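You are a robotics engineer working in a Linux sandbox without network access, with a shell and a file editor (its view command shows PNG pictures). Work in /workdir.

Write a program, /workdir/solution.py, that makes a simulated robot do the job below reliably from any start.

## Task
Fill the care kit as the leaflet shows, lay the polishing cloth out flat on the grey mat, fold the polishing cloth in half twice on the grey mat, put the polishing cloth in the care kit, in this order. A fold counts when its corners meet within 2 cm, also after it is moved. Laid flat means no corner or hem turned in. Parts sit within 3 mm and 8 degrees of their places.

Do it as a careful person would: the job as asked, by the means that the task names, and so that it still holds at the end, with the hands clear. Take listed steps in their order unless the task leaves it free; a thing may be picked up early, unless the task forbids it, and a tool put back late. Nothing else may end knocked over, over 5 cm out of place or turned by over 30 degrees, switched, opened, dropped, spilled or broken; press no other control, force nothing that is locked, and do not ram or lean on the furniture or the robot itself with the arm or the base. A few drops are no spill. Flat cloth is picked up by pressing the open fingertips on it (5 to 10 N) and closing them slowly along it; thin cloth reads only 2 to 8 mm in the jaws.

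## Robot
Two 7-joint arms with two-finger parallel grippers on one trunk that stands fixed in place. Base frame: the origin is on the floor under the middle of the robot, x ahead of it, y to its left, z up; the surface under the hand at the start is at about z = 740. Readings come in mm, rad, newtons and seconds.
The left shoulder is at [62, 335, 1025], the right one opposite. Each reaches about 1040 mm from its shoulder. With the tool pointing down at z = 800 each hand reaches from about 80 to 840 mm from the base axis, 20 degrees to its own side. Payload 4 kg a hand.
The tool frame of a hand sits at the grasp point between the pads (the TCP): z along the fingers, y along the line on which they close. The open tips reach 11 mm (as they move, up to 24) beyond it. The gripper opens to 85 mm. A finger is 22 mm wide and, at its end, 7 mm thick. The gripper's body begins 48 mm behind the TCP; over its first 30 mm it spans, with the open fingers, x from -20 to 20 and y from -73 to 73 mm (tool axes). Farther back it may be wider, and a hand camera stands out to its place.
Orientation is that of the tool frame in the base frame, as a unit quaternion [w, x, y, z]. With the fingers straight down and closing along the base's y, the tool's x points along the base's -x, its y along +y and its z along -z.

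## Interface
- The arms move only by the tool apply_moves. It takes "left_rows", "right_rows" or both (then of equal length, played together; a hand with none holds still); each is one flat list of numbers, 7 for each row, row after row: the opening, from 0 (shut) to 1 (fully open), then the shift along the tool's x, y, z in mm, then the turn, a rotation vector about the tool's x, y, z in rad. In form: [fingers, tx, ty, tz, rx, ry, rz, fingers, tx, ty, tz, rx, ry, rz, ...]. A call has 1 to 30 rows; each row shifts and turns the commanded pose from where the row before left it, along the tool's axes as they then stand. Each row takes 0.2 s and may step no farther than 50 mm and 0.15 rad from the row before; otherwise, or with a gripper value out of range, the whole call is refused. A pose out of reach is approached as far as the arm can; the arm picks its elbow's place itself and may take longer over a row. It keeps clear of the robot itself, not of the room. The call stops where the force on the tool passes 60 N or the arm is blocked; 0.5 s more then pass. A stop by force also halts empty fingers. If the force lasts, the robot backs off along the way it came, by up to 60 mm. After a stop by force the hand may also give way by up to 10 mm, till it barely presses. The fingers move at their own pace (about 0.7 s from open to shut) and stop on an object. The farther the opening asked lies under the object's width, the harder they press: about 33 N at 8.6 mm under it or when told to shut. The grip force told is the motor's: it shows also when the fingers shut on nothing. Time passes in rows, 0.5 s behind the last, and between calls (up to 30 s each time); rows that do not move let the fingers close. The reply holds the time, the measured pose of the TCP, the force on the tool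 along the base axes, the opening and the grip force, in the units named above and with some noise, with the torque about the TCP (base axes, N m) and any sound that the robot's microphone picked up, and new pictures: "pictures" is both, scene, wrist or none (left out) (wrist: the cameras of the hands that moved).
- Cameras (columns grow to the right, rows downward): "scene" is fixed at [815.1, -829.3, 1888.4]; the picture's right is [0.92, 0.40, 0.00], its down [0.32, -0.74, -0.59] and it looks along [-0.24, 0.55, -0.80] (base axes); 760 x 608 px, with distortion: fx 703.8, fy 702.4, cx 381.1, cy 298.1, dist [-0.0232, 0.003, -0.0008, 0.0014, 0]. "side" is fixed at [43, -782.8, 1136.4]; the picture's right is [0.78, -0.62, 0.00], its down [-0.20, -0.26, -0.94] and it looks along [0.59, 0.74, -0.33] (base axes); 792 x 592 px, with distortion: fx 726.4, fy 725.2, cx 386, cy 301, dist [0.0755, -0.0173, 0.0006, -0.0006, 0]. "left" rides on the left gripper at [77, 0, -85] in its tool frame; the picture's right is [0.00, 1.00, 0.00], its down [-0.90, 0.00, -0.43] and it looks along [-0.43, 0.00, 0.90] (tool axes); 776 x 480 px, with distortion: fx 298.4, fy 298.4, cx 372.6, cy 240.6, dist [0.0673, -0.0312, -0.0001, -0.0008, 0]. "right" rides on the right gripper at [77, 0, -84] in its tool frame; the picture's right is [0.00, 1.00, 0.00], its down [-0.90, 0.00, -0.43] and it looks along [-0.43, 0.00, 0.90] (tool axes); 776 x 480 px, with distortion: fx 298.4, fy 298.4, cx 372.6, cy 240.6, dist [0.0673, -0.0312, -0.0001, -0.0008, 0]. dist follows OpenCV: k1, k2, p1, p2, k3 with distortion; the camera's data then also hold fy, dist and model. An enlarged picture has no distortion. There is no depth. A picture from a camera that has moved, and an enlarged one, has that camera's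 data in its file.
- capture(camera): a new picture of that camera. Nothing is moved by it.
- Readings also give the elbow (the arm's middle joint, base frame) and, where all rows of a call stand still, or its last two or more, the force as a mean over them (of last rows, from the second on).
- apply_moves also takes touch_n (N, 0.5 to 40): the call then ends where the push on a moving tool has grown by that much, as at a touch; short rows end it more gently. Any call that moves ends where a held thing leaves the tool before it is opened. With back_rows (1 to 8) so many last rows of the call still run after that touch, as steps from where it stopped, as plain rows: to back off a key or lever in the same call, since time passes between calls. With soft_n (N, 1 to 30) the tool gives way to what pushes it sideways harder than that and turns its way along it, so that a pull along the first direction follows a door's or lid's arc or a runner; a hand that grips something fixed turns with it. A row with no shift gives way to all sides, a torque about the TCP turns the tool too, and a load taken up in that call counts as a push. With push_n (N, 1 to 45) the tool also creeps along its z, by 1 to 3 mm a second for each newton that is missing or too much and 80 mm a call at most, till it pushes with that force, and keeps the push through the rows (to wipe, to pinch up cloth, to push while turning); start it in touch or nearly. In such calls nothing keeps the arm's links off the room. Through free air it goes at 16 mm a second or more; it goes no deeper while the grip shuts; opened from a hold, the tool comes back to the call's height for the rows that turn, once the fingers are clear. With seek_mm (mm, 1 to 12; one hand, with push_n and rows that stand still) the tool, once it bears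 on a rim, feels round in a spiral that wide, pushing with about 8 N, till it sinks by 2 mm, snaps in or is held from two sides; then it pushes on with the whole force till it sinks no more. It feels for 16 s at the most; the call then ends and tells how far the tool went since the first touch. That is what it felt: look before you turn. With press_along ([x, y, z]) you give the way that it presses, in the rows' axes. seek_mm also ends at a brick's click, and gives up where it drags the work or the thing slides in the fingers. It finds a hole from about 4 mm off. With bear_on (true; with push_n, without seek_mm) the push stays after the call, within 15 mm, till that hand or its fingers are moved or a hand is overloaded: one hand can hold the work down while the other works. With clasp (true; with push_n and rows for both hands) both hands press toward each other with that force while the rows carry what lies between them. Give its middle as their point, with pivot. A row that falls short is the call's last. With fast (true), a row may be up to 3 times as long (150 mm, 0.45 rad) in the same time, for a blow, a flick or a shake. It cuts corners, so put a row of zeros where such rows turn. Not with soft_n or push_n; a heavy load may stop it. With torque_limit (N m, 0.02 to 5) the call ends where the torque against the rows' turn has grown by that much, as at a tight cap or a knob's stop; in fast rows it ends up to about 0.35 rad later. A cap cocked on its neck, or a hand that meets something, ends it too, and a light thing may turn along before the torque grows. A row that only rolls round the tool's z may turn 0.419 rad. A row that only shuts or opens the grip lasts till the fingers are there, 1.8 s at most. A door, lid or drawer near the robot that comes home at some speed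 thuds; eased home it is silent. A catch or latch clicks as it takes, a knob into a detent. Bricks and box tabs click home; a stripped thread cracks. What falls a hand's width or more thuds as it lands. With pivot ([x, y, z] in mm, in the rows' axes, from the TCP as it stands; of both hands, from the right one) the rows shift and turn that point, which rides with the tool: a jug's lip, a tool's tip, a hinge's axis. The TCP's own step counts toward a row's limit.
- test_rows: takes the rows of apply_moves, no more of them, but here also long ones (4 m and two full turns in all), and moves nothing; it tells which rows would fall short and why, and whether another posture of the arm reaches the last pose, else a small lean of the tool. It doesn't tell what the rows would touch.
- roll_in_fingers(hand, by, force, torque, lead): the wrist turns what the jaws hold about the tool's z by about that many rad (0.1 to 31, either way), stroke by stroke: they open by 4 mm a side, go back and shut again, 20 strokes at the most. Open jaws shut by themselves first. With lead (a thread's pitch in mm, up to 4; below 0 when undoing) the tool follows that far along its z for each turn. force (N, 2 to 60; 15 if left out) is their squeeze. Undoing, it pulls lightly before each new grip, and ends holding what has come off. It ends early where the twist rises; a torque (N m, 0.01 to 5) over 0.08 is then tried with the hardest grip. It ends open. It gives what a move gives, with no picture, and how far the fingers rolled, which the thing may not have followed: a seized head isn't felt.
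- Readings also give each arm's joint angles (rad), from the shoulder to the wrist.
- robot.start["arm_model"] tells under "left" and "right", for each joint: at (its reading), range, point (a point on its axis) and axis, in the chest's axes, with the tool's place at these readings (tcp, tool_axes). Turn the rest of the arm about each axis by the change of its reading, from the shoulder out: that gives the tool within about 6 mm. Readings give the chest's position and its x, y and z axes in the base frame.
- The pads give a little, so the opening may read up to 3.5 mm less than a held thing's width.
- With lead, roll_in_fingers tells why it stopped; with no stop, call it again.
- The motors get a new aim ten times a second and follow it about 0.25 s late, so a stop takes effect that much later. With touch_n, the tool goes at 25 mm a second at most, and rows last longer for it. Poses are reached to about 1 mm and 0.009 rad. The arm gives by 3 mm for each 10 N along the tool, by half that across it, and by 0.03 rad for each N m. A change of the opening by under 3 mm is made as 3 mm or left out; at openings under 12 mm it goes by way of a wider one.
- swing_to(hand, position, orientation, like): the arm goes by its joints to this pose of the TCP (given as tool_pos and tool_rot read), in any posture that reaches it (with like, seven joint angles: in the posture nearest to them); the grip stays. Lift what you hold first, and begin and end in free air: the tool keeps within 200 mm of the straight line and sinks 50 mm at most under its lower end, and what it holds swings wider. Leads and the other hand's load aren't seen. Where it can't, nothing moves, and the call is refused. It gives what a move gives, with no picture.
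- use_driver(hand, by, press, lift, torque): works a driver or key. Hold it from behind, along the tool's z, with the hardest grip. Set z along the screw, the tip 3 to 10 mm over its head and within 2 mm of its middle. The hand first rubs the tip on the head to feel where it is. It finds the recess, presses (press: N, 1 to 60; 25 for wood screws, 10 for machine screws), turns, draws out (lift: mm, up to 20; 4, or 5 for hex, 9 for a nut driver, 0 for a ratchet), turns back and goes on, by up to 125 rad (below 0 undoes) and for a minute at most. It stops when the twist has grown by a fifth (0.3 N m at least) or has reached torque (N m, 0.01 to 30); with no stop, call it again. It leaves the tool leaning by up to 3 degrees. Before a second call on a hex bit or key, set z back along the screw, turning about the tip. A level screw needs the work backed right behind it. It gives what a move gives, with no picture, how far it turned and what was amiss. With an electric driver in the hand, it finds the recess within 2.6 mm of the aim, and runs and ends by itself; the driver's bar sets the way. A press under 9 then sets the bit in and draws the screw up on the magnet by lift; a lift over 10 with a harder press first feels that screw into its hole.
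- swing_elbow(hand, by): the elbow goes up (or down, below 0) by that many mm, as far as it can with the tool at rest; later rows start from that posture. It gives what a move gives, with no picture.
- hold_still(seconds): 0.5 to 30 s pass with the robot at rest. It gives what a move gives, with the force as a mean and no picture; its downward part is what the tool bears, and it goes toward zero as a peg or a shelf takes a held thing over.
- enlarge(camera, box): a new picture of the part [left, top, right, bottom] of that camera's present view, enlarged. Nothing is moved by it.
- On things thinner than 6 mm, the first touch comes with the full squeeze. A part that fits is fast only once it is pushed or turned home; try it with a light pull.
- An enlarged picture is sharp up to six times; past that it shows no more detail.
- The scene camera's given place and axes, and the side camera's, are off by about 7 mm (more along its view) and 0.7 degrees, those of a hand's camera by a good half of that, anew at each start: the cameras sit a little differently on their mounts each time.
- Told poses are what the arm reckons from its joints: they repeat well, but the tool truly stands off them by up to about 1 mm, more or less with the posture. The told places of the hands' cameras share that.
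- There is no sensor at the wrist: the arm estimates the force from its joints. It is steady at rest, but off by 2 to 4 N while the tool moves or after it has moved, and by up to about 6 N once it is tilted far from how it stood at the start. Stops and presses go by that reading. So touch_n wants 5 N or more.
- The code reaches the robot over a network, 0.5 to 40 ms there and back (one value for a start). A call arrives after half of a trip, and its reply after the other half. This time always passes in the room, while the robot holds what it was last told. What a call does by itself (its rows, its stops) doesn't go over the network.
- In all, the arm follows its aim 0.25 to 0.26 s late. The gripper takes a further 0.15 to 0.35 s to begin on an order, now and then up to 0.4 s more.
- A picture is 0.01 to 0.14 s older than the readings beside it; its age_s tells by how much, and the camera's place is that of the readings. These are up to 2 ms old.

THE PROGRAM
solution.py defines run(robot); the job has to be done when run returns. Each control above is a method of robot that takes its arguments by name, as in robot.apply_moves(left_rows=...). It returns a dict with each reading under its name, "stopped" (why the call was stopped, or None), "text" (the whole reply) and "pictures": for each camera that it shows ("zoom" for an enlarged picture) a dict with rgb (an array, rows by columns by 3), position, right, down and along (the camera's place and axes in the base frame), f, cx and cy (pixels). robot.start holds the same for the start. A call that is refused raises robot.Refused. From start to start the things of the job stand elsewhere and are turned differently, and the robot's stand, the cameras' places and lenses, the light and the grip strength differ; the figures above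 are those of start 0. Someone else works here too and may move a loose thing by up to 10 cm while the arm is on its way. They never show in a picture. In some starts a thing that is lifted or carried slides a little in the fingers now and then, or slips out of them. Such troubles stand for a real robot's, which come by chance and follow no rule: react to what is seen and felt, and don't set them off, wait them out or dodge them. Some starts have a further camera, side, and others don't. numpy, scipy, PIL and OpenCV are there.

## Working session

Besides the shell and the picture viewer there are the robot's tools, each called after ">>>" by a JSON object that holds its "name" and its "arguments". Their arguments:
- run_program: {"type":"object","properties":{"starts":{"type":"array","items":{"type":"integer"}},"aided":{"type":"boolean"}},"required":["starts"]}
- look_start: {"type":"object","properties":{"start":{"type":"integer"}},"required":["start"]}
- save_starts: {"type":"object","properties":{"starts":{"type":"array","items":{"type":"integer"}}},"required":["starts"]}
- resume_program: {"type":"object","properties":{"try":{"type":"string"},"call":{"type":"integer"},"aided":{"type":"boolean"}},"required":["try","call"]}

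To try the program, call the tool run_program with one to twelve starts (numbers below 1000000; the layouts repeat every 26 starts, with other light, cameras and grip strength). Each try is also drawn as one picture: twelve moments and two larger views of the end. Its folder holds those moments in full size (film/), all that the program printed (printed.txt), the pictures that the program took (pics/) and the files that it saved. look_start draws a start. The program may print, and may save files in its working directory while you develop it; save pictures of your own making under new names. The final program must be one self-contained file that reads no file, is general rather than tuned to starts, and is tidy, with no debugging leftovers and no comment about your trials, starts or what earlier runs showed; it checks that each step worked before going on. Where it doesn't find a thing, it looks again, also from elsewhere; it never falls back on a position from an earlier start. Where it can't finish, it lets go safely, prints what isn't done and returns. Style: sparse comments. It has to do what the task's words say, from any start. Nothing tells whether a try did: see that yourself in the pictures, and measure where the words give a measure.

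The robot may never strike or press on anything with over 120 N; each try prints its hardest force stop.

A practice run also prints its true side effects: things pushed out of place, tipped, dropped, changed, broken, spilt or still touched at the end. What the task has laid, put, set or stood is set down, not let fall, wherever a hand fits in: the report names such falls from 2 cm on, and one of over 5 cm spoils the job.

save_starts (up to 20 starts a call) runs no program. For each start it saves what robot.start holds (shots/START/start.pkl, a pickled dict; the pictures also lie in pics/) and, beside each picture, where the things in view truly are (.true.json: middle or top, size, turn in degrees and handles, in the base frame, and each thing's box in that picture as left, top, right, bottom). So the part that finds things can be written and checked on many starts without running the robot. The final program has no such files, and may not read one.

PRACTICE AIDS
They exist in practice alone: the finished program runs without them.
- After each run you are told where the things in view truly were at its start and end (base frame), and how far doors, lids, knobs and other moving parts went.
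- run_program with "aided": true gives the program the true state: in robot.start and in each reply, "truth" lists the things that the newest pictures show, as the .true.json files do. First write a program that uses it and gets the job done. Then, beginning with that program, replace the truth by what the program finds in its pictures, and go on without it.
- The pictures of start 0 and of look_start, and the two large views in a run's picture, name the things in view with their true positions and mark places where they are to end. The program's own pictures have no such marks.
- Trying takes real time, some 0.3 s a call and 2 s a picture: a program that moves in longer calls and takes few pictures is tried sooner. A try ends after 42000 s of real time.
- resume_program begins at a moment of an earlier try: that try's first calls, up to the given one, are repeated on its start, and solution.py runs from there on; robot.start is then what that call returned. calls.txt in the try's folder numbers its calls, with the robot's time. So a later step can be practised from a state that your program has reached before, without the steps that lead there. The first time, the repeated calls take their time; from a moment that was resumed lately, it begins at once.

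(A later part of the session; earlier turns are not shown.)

```bash
cd /workdir; wc -l src/*.py; cat src/h_cloth.py
```

```text
   68 src/a_base.py
   88 src/b_view.py
  150 src/c_site.py
  191 src/d_part_sight.py
  103 src/e_cloth_sight.py
  196 src/f_arms.py
  315 src/g_parts.py
  421 src/h_cloth.py
   43 src/i_run.py
 1575 total
# ---------------------------------------------------------------- handling the cloth

def abreast(points, azimuth, tilt=0.0, width=0.0):
    """The left hand upright and the right one leaning toward it, closing along the azimuth and tilted that way too."""
    return {hand: touching(point, turn(heading(azimuth - 90), tilt) @ aim(azimuth - 90 * SIDE[hand], {"left": 2, "right": 44}[hand]), width)
            for hand, point in points.items()}


def askew(thickness, width):
    """The tilt at which one fingertip stands higher than the other by the thickness."""
    return math.degrees(math.asin(thickness / (max(width, 14) + 6)))


def either_side(centre, azimuth, half):
    return {hand: centre + heading(azimuth + 90) * SIDE[hand] * half for hand in HANDS}


class Folder:
    """A fold is made by pinching both ends of its line, lifting, and drawing the hanging halves down flat."""

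    CORNER_PINCH, CORNER_TAIL = 38, 18

    def __init__(self, arms, mat, kit):
        self.arms, self.mat, self.kit = arms, mat, kit
        self.chance = np.random.default_rng(0)
        self.stage, self.slants = 0, []

    def look(self, *legs, azimuth=0.0):
        back = max(-120, 510 - self.mat.x)
        above = {hand: Pose(self.mat.at(back, SIDE[hand] * 115, TABLE + 260), aim(0, 22), 85) for hand in HANDS}
        views = self.arms.look(*legs, above)
        self.arms.ease()
        return Outline(views.values(), self.mat.at(z=CLOTH + 1), azimuth)

    def on_mat(self, cloth):
        return abs(self.mat.local(cloth.points)).max() < MAT_HALF + 10

    def in_kit(self, cloth):
        x, y = self.kit.local(cloth.points).T
        return -260 < x.min() and x.max() < -INSERT_HALF[0] and abs(y).max() < INSERT_HALF[1]

    def aside(self, hand):
        return {hand: Pose(self.mat.at(-110, SIDE[hand] * 430, TABLE + 260), aim(0, 20), 85)}

    def lifted(self, height, hands=HANDS):
        return {hand: self.arms.moved(hand, UP * height) for hand in hands}

    def pinch(self, grip, width, *approach, press=3.2, pace=6):
        """Presses the open tips on the cloth and shuts them slowly; grip(height, opening) gives the poses."""
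        arms, hands = self.arms, list(grip(0, 0))
        closing = np.linspace(width, 13, int((width - 13) / pace) + 1)[1:]
        arms.go(*approach, grip(14, width))
        arms.go(*(grip(z, width) for z in (5, 0, -press, -press)), *(grip(-press, w) for w in closing), *[grip(min(-2, 2 - press), 0)] * 2)
        return all(arms.holds(hand) for hand in hands)

    def plough(self, pins, azimuth, widths, thickness, again):
        """Each hand's far finger pins the cloth while its near one slides along the mat and pushes the edge up against it."""
        most = max(widths.values())

        def grip(z, w):
            poses = {}
            for hand, pin in pins.items():
                own = min(w, widths[hand])
                poses.update(abreast({hand: pin - heading(azimuth) * own / 2 + UP * z}, azimuth, askew(thickness, own), own))
            return poses

        beside = {hand: pose._replace(place=pose.place + heading(azimuth + 90) * SIDE[hand] * 30) for hand, pose in grip(110, most).items()}
        approach = [grip(2, w) for w in np.linspace(0, most, 8)] if again else [beside, grip(45, most)]
        if not self.pinch(grip, most, *approach, press=4, pace=4):
            raise Slipped("an edge was missed")

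    def unpinch(self, grip, width):
        """Opens the tips on the cloth, which smooths the pleat out again."""
        openings = [0, 0, *np.linspace(0, width, int(width / 10) + 1)[1:], width, width]
        self.arms.go(*(grip(-1.4, w) for w in openings), *(grip(z, width) for z in (4, 13, 31)))

    # Laying flat

    def corner_grip(self, hand, tip, way, inset=0.0, splay=0.0):
        """Pinch point, closing direction and tool axes next to a tip, or None where the hand can't work."""
        point = tip + way * (self.CORNER_TAIL + self.CORNER_PINCH / 2) - np.cross(UP, way) * SIDE[hand] * inset
        x, y = self.mat.local(point)
        azimuth = wrap(bearing(way) + (90 - splay) * SIDE[hand])
        lean = least_lean(hand, point + UP * 60, azimuth, 20 if x > 110 else 10)
        axes = aim(azimuth, lean)
        if abs(azimuth) > 80 or lean > 50 or not (-215 < x < 180 and -165 < y < 340 and in_reach(hand, touching(point, axes))):
            return None
        return point, way, axes

    def edge_grips(self, cloth, tips):
        """Grips at both ends of the rim between two tips, turned so that the wrists stay apart."""
        for splay in range(0, 35, 5):
            grips = {hand: self.corner_grip(hand, tip.place, cloth.along(tip.index, -50 * SIDE[hand]), 11, splay) for hand, tip in tips.items()}
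            if all(grips.values()) and norm(np.subtract(*(point - axes[:, 2] * WRIST for point, _, axes in grips.values()))) > 145:
                return grips
        return None

    def tail_grip(self, hand, cloth):
        tip = cloth.points[cloth.extreme(90 * SIDE[hand])]
        way = cloth.points[np.linalg.norm(cloth.points - tip, axis=1) < 70].mean(0) - tip
        grip = self.corner_grip(hand, tip, unit(unit(way) - vec(0, SIDE[hand] * 0.3, 0)))
        if grip is None:
            raise Blocked("the cloth's tail is out of reach")
        return grip

    def best_edge(self, cloth, facing):
        """The two tips in reach that are most likely neighbouring corners, if possible facing that way."""
        best, tips = (4.5, None), cloth.tips()
        for right in tips:
            for left in tips:
                rim, way = len(cloth.between(right.index, left.index)), left.place - right.place
                passed = sum(tip.angle < 110 for tip in tips if 0 < (tip.index - right.index) % len(cloth.points) < rim - 1)
                doubt = (abs(rim - 290) / 25 + max(0, rim - norm(way) - 45) / 15 + abs(wrap(bearing(way) - 90 - facing)) / 40 + passed
                         + sum(max(0, abs(tip.angle - 90) - 8) for tip in (left, right)) / 20)
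                if doubt < best[0] and rim < 345 and norm(way) > 190 and self.edge_grips(cloth, {"left": left, "right": right}):
                    best = doubt, {"left": left, "right": right}
        return best[1]

    def spread(self, grips, end, drag, span=CLOTH_SIZE, length=290, ahead=1):
        """Lifts the cloth by two corners, pulls them apart and draws it down, ahead or backward, to the end."""
        arms, width = self.arms, self.CORNER_PINCH
        if not grips:
            raise Blocked("a corner is out of reach")
        half, taut = norm(grips["left"][0] - grips["right"][0]) / 2, span / 2 - self.CORNER_TAIL - width
        drift = np.clip((half - taut + 3) / width, 0, 0.5)

        def grip(z, w):
            return {hand: touching(point + way * drift * (width - w) + UP * z, axes, w) for hand, (point, way, axes) in grips.items()}

        def apart(back, z, half, w=0):
            centre = end.at(-back * ahead, 0, TABLE + z)
            points, least = either_side(centre, end.yaw, half), int(np.interp(self.mat.local(centre)[0], (-130, 100), (10, 20)))
            lean = max(least_lean(hand, level(point, TABLE + max(z, 30)) + vec(10, 0, 0), end.yaw, least) for hand, point in points.items())
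            return {hand: touching(point, aim(end.yaw, lean), w) for hand, point in points.items()}

        if not self.pinch(grip, width, grip(100, width)):
            raise Slipped("a corner was missed")
        half, back, top = min(half, taut - 6), length + drag + 30, length + 30
        arms.go(self.lifted(40), apart(back - 130, top - 90, half - 4), apart(back, top, half), {**apart(back, top, half), "rows": 3}, holding=HANDS)
        self.note("hung")
        slack = arms.tension()
        while half < taut + 20 and arms.tension() - slack < 3:
            half += 2.5
            arms.go(apart(back, top, half), {**apart(back, top, half), "rows": 2}, holding=HANDS)
        self.note(f"half {half - taut} {arms.tension() - slack:.1f}")
        half -= 1.5
        arms.go(apart(length - 70 + drag, length - 70, half), apart(60 + drag / 3, 60, half), apart(-6, 20, half),
                {**apart(2, 5, half - 7), "step": 6}, step=35, holding=HANDS)
        self.unpinch(lambda z, w: apart(2 - w / 10, z, half - 7 + w / 2, w), width + 16)

    def stroke(self, strokes):
        """Draws the shut fingertips over the cloth; strokes: hand -> (start, shift, depth)."""
        axes = {hand: aim(0, max(least_lean(hand, point + UP * 30, 0, 12) for point in (start, start + shift)))
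                for hand, (start, shift, _) in strokes.items()}
        rows = 3 + int(max(norm(shift) for _, shift, _ in strokes.values()) / 10)

        def at(share, z=0):
            return {hand: touching(start + shift * share + UP * (z or -depth), axes[hand], 0) for hand, (start, shift, depth) in strokes.items()}

        self.arms.go(at(0, 70), at(0, 25), {**at(0), "step": 9}, at(0), {**at(1), "rows": rows}, at(1), {**at(1, 25), "step": 10})

    def tug(self, cloth, ahead):
        """Pulls the far (1) or near (-1) corners outward, each by what its two sides lack."""
        left, right = cloth.ends(ahead)
        across, lack = unit(left - right), max(0, CLOTH_SIZE + 1 - norm(left - right))
        out = np.cross(across, UP) * ahead
        self.stroke({hand: (corner - out * 9 - across * SIDE[hand] * 11,
                            across * SIDE[hand] * lack / 2 + out * np.clip(CLOTH_SIZE - 2 - length, 2, 24), 1.8)
                     for hand, corner, length in zip(HANDS, (left, right), cloth.lengths[[0, 2]])})

    def brush(self, cloth, corner):
        """One hand pins the cloth while the other brushes a corner outward."""
        tip, out = cloth.corners[corner], heading(cloth.azimuth + 45 + 90 * corner)
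        reach = min(35, (160 - self.mat.local(tip)[0]) / out[0]) if out[0] > 0 else 35
        self.stroke({HANDS[corner > 1]: (tip - out * 62, out * (62 + reach), -0.3), HANDS[corner < 2]: (tip - out * 280, np.zeros(3), 2.2)})

    def trail(self, hand, first, last):
        """Lets the cloth hang from one hand and draws it out across the mat, from one y to another."""
        arms, other, sense = self.arms, HANDS[hand == "left"], np.sign(last - first)

        def at(y, z, w=0):
            point = self.mat.at(-70, y + sense * w / 2, CLOTH + z)
            azimuth = bearing(point - SHOULDER[hand]) * min(1, max(z, 0) / 250)
            return {hand: touching(point, aim(azimuth, least_lean(hand, level(point, CLOTH + max(z, 40)), azimuth, 10 + int(z / 16))), w)}

        high = max(arms.goal[hand].place[2], TABLE + 200)
        arms.go({other: Pose(level(arms.goal[other].place, high))}, self.aside(other))
        arms.go({hand: Pose(level(arms.goal[hand].place, high))}, at(first + 60 * sense, 380), at(first, 445), {**at(first, 445), "rows": 3},
                *(at(first + (last - first) * s, 445 - 425 * s) for s in (0.35, 0.7, 1)), {**at(last - 7 * sense, 5), "step": 6}, step=35, holding=[hand])
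        self.unpinch(lambda z, w: at(last - 7 * sense, z, w), self.CORNER_PINCH + 8)

    def pick(self, hand, point, axes):
        def grip(z, w):
            return {hand: touching(point + UP * z, axes, w)}

        self.arms.go(self.aside(HANDS[hand == "left"]))
        if not self.pinch(grip, self.CORNER_PINCH, grip(120, self.CORNER_PINCH)):
            raise Slipped("the cloth was missed")

    def shake_out(self, cloth):
        """A trailed cloth ends in a corner, and trailed from that in the opposite one; hung between those two, it shows a third."""
        x, y = self.kit.local(cloth.centre)
        if y < 115:
            self.pick("right", self.kit.at(np.clip(x, -215, -90), np.clip(y, -55, 55), KIT_FLOOR + 3), aim(self.kit.yaw, 10))
            self.trail("right", -300, 130)
            cloth = self.look()
        if np.ptp(cloth.points[:, 1]) < 345 or len(self.slants) > 1:
            x, y = self.mat.local(cloth.inside).T
            spots = cloth.inside[(abs(x + 20) < 150) & (y > -140)]
            if not len(spots):
                raise Trouble("the cloth is out of reach")
            point = max(self.chance.choice(spots, 8), key=lambda spot: norm(spot - cloth.centre))
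            self.pick("left", point + UP, aim(0, least_lean("left", point + UP * 120, 0, 10)))
            self.trail("left", 330, -120)
            point, _, axes = self.tail_grip("left", self.look())
            self.pick("left", point, axes)
            self.trail("left", -170, 280)
            cloth = self.look()
        self.slants = [0, 0]
        diagonal = CLOTH_SIZE * 2 ** 0.5
        self.spread({hand: self.tail_grip(hand, cloth) for hand in HANDS}, Frame(*self.mat.at(-130, 55)[:2], self.mat.yaw), 10, diagonal, diagonal / 2, -1)

    def put_down(self):
        """After a mishap: lays down whatever still hangs in a hand."""
        arms = self.arms
        held = [hand for hand in HANDS if arms.goal[hand].width < 1 and arms.holds(hand)]
        arms.go({hand: Pose(width=20) for hand in HANDS if hand not in held[:1]}, {hand: Pose() for hand in HANDS})
        if held:
            self.slants = [0]
            self.trail(held[0], *{"left": (-170, 280), "right": (-300, 130)}[held[0]])
        arms.go(self.lifted(60))

    def smooth(self, cloth):
        """Works ripples and turned corners out of a cloth that lies open."""
        brushed, tugs = [], 0
        while cloth.is_open() and self.on_mat(cloth):
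            blunt = [k for k in range(4) if not cloth.is_sharp(k) and brushed.count(k) < 1 + (tugs > 0)]
            short = [k for k in range(4) if cloth.lengths[[k - 1, k]].min() < 282 and k not in brushed]
            if blunt or short and tugs > 2:
                brushed.append((blunt + short)[0])
                self.brush(cloth, brushed[-1])
            elif tugs < 4 and (cloth.lengths < (287, 292, 287, 290)).any():
                far = cloth.lengths[3] < 290 or cloth.lengths[1] >= 292 and self.mat.local(cloth.corners)[:, 0].min() < -172
                self.tug(cloth, 1 if far else -1)
                tugs += 1
            else:
                break
            cloth = self.look()
        return cloth

    def flatten(self, cloth):
        """One round. The cloth is spread by an edge: square to the mat or, to bring the next edge within reach, aslant."""
        slants = self.slants
        tips = self.best_edge(cloth, -sum(slants[-1:]))
        if not tips or len(slants) > 6:
            self.shake_out(cloth)
            return self.look()
        if norm(tips["left"].place - tips["right"].place) < 270:
            self.stroke({hand: (tip.place + tip.inward * 13, -tip.inward * 26, 1.8) for hand, tip in tips.items()})
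            cloth = self.look()
            tips = {hand: min(cloth.tips(), key=lambda new: norm(new.place - tip.place + tip.inward * 26)) for hand, tip in tips.items()}
        breadth = {hand: cloth.breadth(tip) for hand, tip in tips.items()}
        doubled = min(HANDS, key=breadth.get)
        aslant = slants[-1:] == [0] and (breadth[doubled] < 80 or slants[-2:] == [0, 0])
        slant = {"left": 40, "right": np.interp(self.mat.y, (20, 90), (-40, -30))}[doubled] if aslant else 0
        self.note(f"slant {slant} {breadth}")
        end = self.mat.at(-60, 30) + heading(slant) * 135 if slant else self.mat.at(118, 0)
        self.spread(self.edge_grips(cloth, tips), Frame(*end[:2], self.mat.yaw + slant), 26 if slant else 70)
        slants.append(slant)
        return self.smooth(self.look())

    # Folding

    def fold_once(self, cloth, width=42):
        """Hangs the cloth from its middle line and draws it down toward the kit; gives the outline of the strip."""
        arms, mat = self.arms, self.mat
        near, far = cloth.middle(1), cloth.middle(3)
        way = unit(far - near)
        points = {"left": near + way * 13, "right": far - way * 13}
        half, drag = min(137.5, norm(points["left"] - points["right"]) / 2 + 3), np.interp(mat.x, (565, 615), (79, 70))
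        end = mat.at(np.interp(mat.x, (565, 615), (-30, -43)), -10, CLOTH)
        tilts = {"left": (0, 32), "right": (np.interp(mat.y, (-60, 90), (25, 40)), 42)}

        def axes(hand, azimuth):
            return aim(azimuth, lean if hand == "right" else max(5, lean - 22))

        def grip(z, w):
            return {hand: touching(points[hand] + UP * z, axes(hand, bearing(way)), w) for hand in HANDS}

        def hang(back, z, share=1.0, opening=0):
            return {hand: touching(point, turn(heading(drag - 90), np.interp(share, (0, 1), tilts[hand])) @ axes(hand, drag - 90))._replace(width=opening)
                    for hand, point in either_side(end + heading(drag) * back + UP * z, drag, half).items()}

        for lean in range(10, 46, 2):
            if all(in_reach("right", leg["right"]) for leg in (grip(100, width), hang(182, 150, 0))):
                break
        beside = {hand: pose._replace(place=pose.place + vec(0, SIDE[hand] * 100, 0)) for hand, pose in grip(140, width).items()}
        if not self.pinch(grip, width, beside, grip(60, width)):
            raise Slipped("an edge was missed")
        self.note(f"lean {lean}")
        arms.go(self.lifted(110), hang(182, 150, 0), step=35, holding=HANDS)
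        arms.go(hang(182, 138, 0), hang(160, 116, 0.1), hang(128, 106, 0.2), hang(68, 57, 0.55), hang(15, 10), {**hang(0, 4), "step": 10},
                step=20, holding=HANDS)
        arms.go({**hang(0, 8, 1, 14), "rows": 3}, {**hang(-34, 24, 1, 14), "step": 12}, hang(-20, 120, 1, 14))
        return self.look({hand: arms.moved(hand, vec(0, SIDE[hand] * 80, 40)) for hand in HANDS}, azimuth=drag - 90)

    def fold_twice(self, strip):
        """Draws the strip straight and lays its near end on the far one; gives the outline of the square."""
        arms, mat, deep = self.arms, self.mat, {"left": 46, "right": 34}
        point, back = strip.line(0)
        frame = Frame(*point[:2], bearing(-back))
        x, y = frame.local(strip.points).T
        close = y[x < x.min() + 40]
        hem = close.max()
        lanes = {"left": hem - 14, "right": close.min() + 17}
        pins = {hand: frame.at(x[abs(y - lanes[hand]) < 8].min() + deep[hand], lanes[hand]) for hand in HANDS}
        bare = Chart(frame.at(x[y > hem - 40].min() + 15, hem - 20), (8, 12), 1.0, frame.yaw)
        for attempt in range(3):
            self.plough(pins, frame.yaw, {hand: deep[hand] + 12 for hand in HANDS}, 2.4 + attempt, attempt > 0)
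            left_behind = cloth_mask(arms.look({"left": Pose()}, free=False).values(), bare).mean()
            self.note(f"bare {left_behind:.2f}")
            if left_behind < 0.4 and arms.read("left", "grip_width") < 6.5:
                break
        arms.go({hand: arms.moved(hand, UP * 50 - back * 15) for hand in HANDS}, step=15, holding=HANDS)

        end = Frame(min(710, mat.x + 60), mat.y + 135, 0)

        def at(x, z, share, width=0, ahead=0):
            """Both hands; with the whole share of the way gone, the held end is due at x."""
            points = {hand: end.at(x + ahead - (deep[hand] - 3 * (hand == "right")) * share, lanes[hand] - hem, CLOTH + z) for hand in HANDS}
            return abreast(points, end.yaw, 0, width)

        views = arms.look(at(-255, 75, -0.4), at(-205, 100, -0.2), at(-150, 112, 0), step=20, holding=HANDS, free=False)
        chart = Chart(end.at(0, -75, CLOTH + 1), (110, 150), 1.0)
        points = chart.points[cloth_mask(views.values(), chart) > 0]
        if not len(points):
            raise Slipped("the strip's far end is not to be seen")
        tips = [points[np.argmax(points @ heading(SIDE[hand] * 45))] for hand in HANDS]
        end = Frame(*tips[0][:2], bearing(tips[0] - tips[1]) - 90)
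        x, y = end.local(points).T
        end = Frame(*end.at(x[y > -30].max() - 23, y[x > -30].max() - 4.5)[:2], end.yaw)
        self.note(f"tail {np.round(end)}")
        arms.go(at(-68, 60, 0.6), at(-15, 20, 1), {**at(0, 7, 1), "step": 8}, step=20, holding=HANDS)

        # The near fingers then pin the fold while the far ones slide on, which irons out the end that was pushed up.
        def opened(x, z, width):
            return at(x, z, 1, width, width / 2)

        arms.go(*(opened(-w / 8, 7, w) for w in (0, 14, 28, 42, 56, 56, 56, 56)), {**opened(-7, 62, 56), "step": 20}, opened(-7, 62, 56))
        arms.go({**opened(-22, 62, 0), "rows": 3}, {**opened(-22, 62, 0), "rows": 3}, opened(-22, 20, 0), {**opened(-22, -0.5, 0), "step": 8})
        arms.go(*(opened(-22, -0.5, w) for w in (*range(0, 86, 5), 85, 85)))
        self.note("ironed")
        return self.look({**opened(-22, 25, 85), "step": 10}, opened(-22, 90, 85), azimuth=end.yaw)

    def note(self, tag):
        pass

    def look_in_kit(self):
        arms = self.arms
        views = [arms.look({**self.aside("left"), "right": Pose(self.kit.at(-190, y, TABLE + 220), aim(self.kit.yaw, 25), 85)})["right"] for y in (70, -70)]
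        self.kit = track_kit(views, self.kit, []) or self.kit
        return views

    def tow_path(self, point, trail):
        """Points that lead over the kit's rim, each with the azimuth at which the square then trails."""
        path = []
        for x, y in ((-140, 110), (-136, -12), (-183, -70)):
            while self.kit.local(point)[1] > y + 4 and len(path) < 80:
                slant = np.clip(wrap(bearing(point - self.kit.at(x, y - 10)) - trail), -55, 55)
                point, trail = point - heading(trail + slant) * 12, trail + 6 * math.sin(math.radians(slant))
                path.append((point, trail))
        return path

    def stow(self, square, pin=40, thickness=1.5, press=5, high=52):
        """Tows the square by its closed corner, low over the rim, so that no layer hangs or slides."""
        arms = self.arms
        self.look_in_kit()
        tip, trail = square.corners[2], bearing(square.corners[0] - square.corners[2])

        def at(point, trail, z, width=0, tilt=0.0):
            return {"right": touching(level(point, CLOTH + z), turn(heading(trail - 90), tilt) @ aim(trail - 90, 8), width)}

        def grip(z, w):
            return at(tip + heading(trail) * (pin - w / 2), trail, z, w, askew(thickness, w))

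        if not self.pinch(grip, pin + 14, grip(110, pin + 14), grip(45, pin + 14), press=press, pace=3):
            raise Slipped("the square was missed")
        self.note("shut")
        path = self.tow_path(tip + heading(trail) * pin, trail)
        heights = [min(high, 6 + 6 * k, 6 + 6 * (len(path) - k)) for k in range(1, len(path) + 1)]
        legs = [at(*step, z) for step, z in zip(path, heights)]
        for k in range(0, len(legs), 8):
            arms.go(*legs[k:k + 8], holding=["right"])
            self.note("tow")
        arms.go(*(at(*path[-1], 7, w) for w in (0, 8, 16, 24, 24, 24)), {**at(*path[-1], 45, 24), "step": 10}, at(*path[-1], 130, 24))
        self.note("free")
        return Outline(self.look_in_kit(), self.kit.at(-150, 0, KIT_FLOOR + 2), self.kit.yaw + 20)

    def reached(self, stage, cloth):
        """The cloth is as it should be after that many steps."""
        shape = (None, cloth.is_flat, cloth.is_strip, cloth.is_square, cloth.is_square)[stage]
        return stage == 0 or shape() and (self.in_kit if stage == 4 else self.on_mat)(cloth)

    def put_away(self):
        """Takes the steps in turn; one that fails is tried again or, if it has spoilt the shape, all are."""
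        steps, cloth, mishap = (self.flatten, self.fold_once, self.fold_twice, self.stow), self.look(), False
        while self.stage < len(steps):
            self.arms.check_time()
            try:
                if mishap:
                    self.put_down()
                    cloth, mishap = self.look(azimuth=cloth.azimuth * (self.stage > 0)), False
                else:
                    cloth = steps[self.stage](cloth)
            except (Slipped, Blocked):
                mishap = True
                continue
            if self.reached(self.stage + 1, cloth):
                self.stage, self.slants = self.stage + 1, []
            elif not self.reached(self.stage, cloth):
                self.stage = 0
```

```bash
cd /workdir; cat src/a_base.py src/f_arms.py src/i_run.py; cat dev/final.sh dev/mk.sh dev/mkr.sh
```

```text
"""Fill the care kit, spread the polishing cloth, fold it twice and lay it in the kit."""
import contextlib
import math
import re
from collections import namedtuple

import cv2
import numpy as np
from scipy import ndimage
from scipy.optimize import least_squares, minimize
from scipy.spatial.transform import Rotation

HANDS = ("left", "right")
SIDE = {"left": 1, "right": -1}
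TABLE = 740.0
UP = np.array([0.0, 0.0, 1.0])


class Trouble(Exception):
    """A step that could not be done."""


def vec(*values):
    return np.array(values, float)


def norm(v):
    return float(np.linalg.norm(v))


def unit(v):
    return v / max(norm(v), 1e-9)


def level(p, z=0.0):
    return vec(p[0], p[1], z)


def heading(degrees):
    return vec(math.cos(math.radians(degrees)), math.sin(math.radians(degrees)), 0)


def bearing(v):
    return math.degrees(math.atan2(v[1], v[0]))


def wrap(angle, period=360):
    return (angle + period / 2) % period - period / 2


def turn(axis, degrees):
    return Rotation.from_rotvec(unit(axis) * math.radians(degrees)).as_matrix()


def aim(azimuth=0.0, lean=0.0):
    """Tool axes with the camera on the azimuth side and the fingers leaning that way."""
    return Rotation.from_euler("ZY", [azimuth, -lean], degrees=True).as_matrix() @ np.diag([1.0, -1.0, -1.0])


def tip_length(width):
    return math.sqrt(57.15 ** 2 - (width / 2 - 6) ** 2) - 32.83


def circle(count):
    angles = np.arange(count) * 2 * math.pi / count
    return np.stack([np.cos(angles), np.sin(angles), np.zeros(count)], 1)


# ---------------------------------------------------------------- motion

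SHOULDER = {"left": vec(62, 335, 1025), "right": vec(62, -335, 1025)}
WRIST, WRIST_RANGE = 309.5, (285, 706)
EASY_JOINTS = [-0.3, 0.5, -0.8, 1.8, 0.6, 0.9, -0.9]
PATIENCE = 1300.0

Pose = namedtuple("Pose", "place axes width", defaults=(None, None, None))


class Blocked(Trouble):
    """A move was stopped by force or fell short."""


class Slipped(Trouble):
    """What was held is no longer in the fingers."""


def touching(point, axes, width=0.0):
    """The pose that puts the lowest edge of the fingertips at the point."""
    rise = 11 * abs(axes[2, 0]) + (width / 2 + 5) * abs(axes[2, 1])
    shift = level(axes[:, 0]) * 6 * np.clip(axes[2, 0] * 4, -1, 1)
    return Pose(point - axes[:, 2] * tip_length(width) + UP * rise + shift, axes, width)


def stretch(hand, pose):
    return norm(pose.place - WRIST * pose.axes[:, 2] - SHOULDER[hand])


def in_reach(hand, pose):
    return WRIST_RANGE[0] < stretch(hand, pose) < WRIST_RANGE[1]


def least_lean(hand, point, azimuth, least):
    return next((lean for lean in range(least, 60, 2) if stretch(hand, touching(point, aim(azimuth, lean))) < WRIST_RANGE[1]), 60)


class Arms:
    """Moves the hands through legs: dicts of hand -> Pose, with optional "step" (mm a row) and "rows"."""

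    def __init__(self, robot):
        self.robot, self.reply, self.attempts = robot, robot.start, 0
        self.mounts = {hand: np.zeros(6) for hand in HANDS}
        self.goal = {hand: self.pose(hand) for hand in HANDS}

    def read(self, hand, name):
        return self.reply[f"{hand}_{name}"]

    def pose(self, hand):
        w, x, y, z = self.read(hand, "tool_rot")
        return Pose(vec(*self.read(hand, "tool_pos")), Rotation.from_quat([x, y, z, w]).as_matrix(),
                    min(self.read(hand, "grip_width"), 85.0))

    def moved(self, hand, shift, width=None):
        return Pose(self.goal[hand].place + shift, None, width)

    def split(self, legs, step):
        now = {hand: self.goal[hand] for hand in HANDS if any(hand in leg for leg in legs)}
        path = []
        for leg in legs:
            end = {hand: Pose(*(a if b is None else b for a, b in zip(now[hand], leg.get(hand, Pose())))) for hand in now}
            spin = {hand: Rotation.from_matrix(now[hand].axes.T @ end[hand].axes).as_rotvec() for hand in now}
            count = math.ceil(max([leg.get("rows", 1)] + [norm(v) / 0.14 for v in spin.values()]
                                  + [norm(end[hand].place - now[hand].place) / leg.get("step", step) for hand in now]))
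            for s in np.arange(1, count + 1) / count:
                path.append({hand: Pose(a.place + (end[hand].place - a.place) * s,
                                        a.axes @ Rotation.from_rotvec(spin[hand] * s).as_matrix(),
                                        a.width + (end[hand].width - a.width) * s) for hand, a in now.items()})
            now = end
        return path

    def rows(self, path):
        rows = {}
        for hand in path[0]:
            last, flat = self.goal[hand], []
            for pose in (entry[hand] for entry in path):
                flat += [np.clip(pose.width / 85, 0, 1), *(last.axes.T @ (pose.place - last.place)),
                         *Rotation.from_matrix(last.axes.T @ pose.axes).as_rotvec()]
                last = pose
            rows[hand + "_rows"] = [float(v) for v in flat]
        return rows

    def resync(self, hands, exact):
        """Takes the measured pose for the commanded one; unless exact, only where they clearly differ."""
        for hand in hands:
            goal, now = self.goal[hand], self.pose(hand)
            turned = Rotation.from_matrix(goal.axes.T @ now.axes).magnitude() > 0.015
            self.goal[hand] = Pose(now.place, now.axes if exact or turned else goal.axes, goal.width)

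    def go(self, *legs, step=45.0, holding=(), **options):
        """Plays the legs; True if they ran to the end, False if a touch ended them."""
        path, setbacks = self.split(legs, step), 0
        while path:
            batch = path[:30]
            self.reply = self.robot.apply_moves(**self.rows(batch), **options)
            self.goal.update(batch[-1])
            stopped = self.reply["stopped"] or ""
            short = re.search(r"out of reach.*?row (\d+)", self.reply["text"])
            if stopped or short or "push_n" in options:
                self.resync(batch[0], "now the measured" in self.reply["text"])
            row = re.search(r"row (\d+)", stopped) or short
            if stopped and row:
                for hand, pose in batch[min(int(row[1]), len(batch)) - 1].items():
                    self.goal[hand] = self.goal[hand]._replace(width=pose.width)
            for hand in holding:
                if not self.holds(hand):
                    raise Slipped(f"the {hand} hand lost its hold")
            if stopped and "left the tool" not in stopped:
                if "touch_n" in options or "push_n" in options:
                    return False
                raise Blocked(stopped)
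            if not row:
                path = path[30:]
                continue
            setbacks += 1
            if setbacks > 6:
                raise Blocked("a pose is out of reach")
            path = path[int(row[1]) - bool(stopped):]
            if path:
                path = self.split([path[0]], step) + path[1:]
        return True

    def holds(self, hand):
        """Shut fingers hold cloth if they stand apart at all; fingers round a part, if they press."""
        return 0.8 < self.read(hand, "grip_width") < 16 if self.goal[hand].width < 1 else self.read(hand, "finger_force") > 4

    def release(self):
        """Lowers what is still held until it bears on something, opens the hands and lifts them."""
        for hand in HANDS:
            if self.holds(hand):
                self.go({hand: Pose(level(self.goal[hand].place, TABLE + 25)), "step": 6}, touch_n=6)
            if self.goal[hand].width < 85:
                self.go({hand: Pose(width=min(85, self.pose(hand).width + 14)), "rows": 4}, *self.risen(hand))

    def risen(self, *hands, height=125):
        """The leg, if one is needed, that lifts the hands clear of the things on the table."""
        places = {hand: self.goal[hand].place for hand in hands}
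        leg = {hand: Pose(level(place, TABLE + height)) for hand, place in places.items() if place[2] < TABLE + height - 5}
        return [{**leg, "step": 25}] if leg else []

    def check_time(self):
        """Ends a loop of attempts that leads nowhere."""
        self.attempts += 1
        if self.attempts > 150 or self.reply["t"] > PATIENCE:
            raise Trouble("too many attempts have failed")

    def tension(self):
        return (self.read("right", "contact_force")[1] - self.read("left", "contact_force")[1]) / 2

    def look(self, *legs, free=True, **options):
        """Moves, lets the arms settle and gives the views of the hands that moved."""
        hands = [hand for hand in HANDS if any(hand in leg for leg in legs)]
        path = self.split(legs + ({hands[0]: Pose()},), options.pop("step", 45.0))
        if len(path) > 30:
            self.go(*path[:-1], **options)
            path = path[-1:]
        self.go(*path, pictures="wrist", **options)
        self.resync([hand for hand in hands if free and norm(self.pose(hand).place - self.goal[hand].place) > 2], False)
        pictures = self.reply["pictures"]
        return {hand: View(pictures.get(hand) or self.robot.capture(camera=hand)["pictures"][hand],
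                           self.mounts[hand], self.pose(hand)) for hand in hands}

    def at_ease(self, hand):
        """The elbow is up or a little out, and neither shoulder nor wrist is bent backward."""
        now, joints = self.pose(hand), self.read(hand, "joint angles")
        line = unit(now.place - WRIST * now.axes[:, 2] - SHOULDER[hand])
        out, elbow = unit(np.cross(UP, line)), self.read(hand, "elbow") - SHOULDER[hand]
        swivel = math.degrees(math.atan2(SIDE[hand] * elbow @ out, elbow @ np.cross(line, out)))
        return -15 < swivel < 45 and joints[1] > 0 and joints[5] > 0 and abs(joints[6] - EASY_JOINTS[6]) < 2

    def swing(self, hand, pose):
        """Takes the arm to the pose in its easy posture; False where it can't get there that way."""
        x, y, z, w = Rotation.from_matrix(pose.axes).as_quat().tolist()
        try:
            self.reply = self.robot.swing_to(hand=hand, position=pose.place.tolist(), orientation=[w, x, y, z], like=EASY_JOINTS)
        except self.robot.Refused:
            return False
        self.goal[hand] = self.goal[hand]._replace(place=pose.place, axes=pose.axes)
        if self.reply["stopped"]:
            self.resync([hand], True)
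        return not self.reply["stopped"]

    def ease(self):
        for hand in HANDS:
            if not self.at_ease(hand) and not self.swing(hand, self.goal[hand]):
                with contextlib.suppress(self.robot.Refused):
                    self.reply = self.robot.swing_elbow(hand=hand, by=400)

    def facing(self, hand, azimuth):
        """Legs that roll the upright hand to the azimuth by the way that unwinds the wrist."""
        now = bearing(self.goal[hand].axes[:, 0])
        wound = -SIDE[hand] * math.degrees(self.read(hand, "joint angles")[6])
        change = min((wrap(azimuth - now) + k for k in (0, 360, -360)), key=lambda c: abs(wound + c))
        return [{hand: Pose(None, aim(now + change * s))} for s in (0.5, 1)]


# ---------------------------------------------------------------- the job

def survey(arms):
    """Finds the mat and the kit and calibrates the hand cameras on them; gives both and the views taken."""
    for x, y, z in ((520, 230, 330), (580, 150, 380), (480, 320, 300), (600, 280, 400)):
        high = {hand: Pose(vec(x, SIDE[hand] * y, TABLE + z), aim(0, 28), 85) for hand in HANDS}
        for hand in HANDS:
            if not arms.swing(hand, high[hand]):
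                arms.go({hand: Pose(level(arms.goal[hand].place, TABLE + 320))}, *arms.facing(hand, 0))
        views = arms.look(high)
        mat, kit = find_mat(list(views.values())), find_kit(views["right"], vec(700, -300, 0), (250, 250))
        if mat is None or kit is None:
            continue
        views = list(views.items())
        for azimuth, y, z in ((-60, 40, 230), (60, -20, 150)):
            views += arms.look({"right": Pose(kit.at(-110, y, TABLE + 150), aim(azimuth, 25)),
                                "left": Pose(mat.at(-110, 200 + azimuth, TABLE + z), aim(-azimuth, 25))}).items()
        mat, kit, error = calibrate(views, arms.mounts, mat, kit)
        if error < 0.8:
            return mat, kit, [view for _, view in views]
    raise Trouble("the mat and the kit are not to be seen")


def run(robot):
    arms, packer, folder = Arms(robot), None, None
    try:
        mat, kit, views = survey(arms)
        packer = Packer(arms, mat, kit, views)
        packer.fill()
        folder = Folder(arms, mat, packer.kit)
        folder.put_away()
        packer.kit = folder.kit
        packer.check_sockets(PARTS)
        packer.fill()
    except (Trouble, robot.Refused) as trouble:
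        print("Stopped:", trouble)
        with contextlib.suppress(Trouble, robot.Refused):
            arms.release()
    with contextlib.suppress(Trouble, robot.Refused):
        arms.go(*arms.risen(*HANDS, height=200))
    missing = [f"seat the {part.name}" for part in PARTS if not packer or part not in packer.seated]
    missing += ("lay the cloth flat", "fold it once", "fold it again", "put it in the kit")[folder.stage if folder else 0:]
    print("Not done: " + "; ".join(missing) if missing else "The kit is filled, and the cloth lies folded in it.")
#!/bin/bash
cd /workdir; cat src/[a-i]_*.py | python -c "
import sys,re
s = sys.stdin.read()
s = re.sub(r'\n\n    def note\(self, tag\):\n        pass', '', s)
s = re.sub(r'\n *(self\.note\(|is_seated\.last).*', '', s)
print(s.rstrip())" > solution.py; python dev/undef.py solution.py x | grep -v "CELL\|HALF\|CORNER_"; grep -n "note(" solution.py; wc -l solution.py
#!/bin/bash
cd /workdir; cat src/[a-i]_*.py dev/spy.py dev/wc.py dev/w0.py "$@" > solution.py; python dev/undef.py solution.py
#!/bin/bash
# dev/mkr.sh source_run experiment.py : builds a resume experiment
cd /workdir; n=$(ls runs | tail -1 | cut -c1-3); cat src/[a-i]_*.py dev/spy.py dev/wc.py dev/w0.py dev/v0.py "$2" > solution.py
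echo "FIRST = $((10#$n + 1))" >> solution.py; echo "CAL = \"$(grep -h '^cal' runs/$1/log.txt | head -1)\"" >> solution.py; python dev/undef.py solution.py
```

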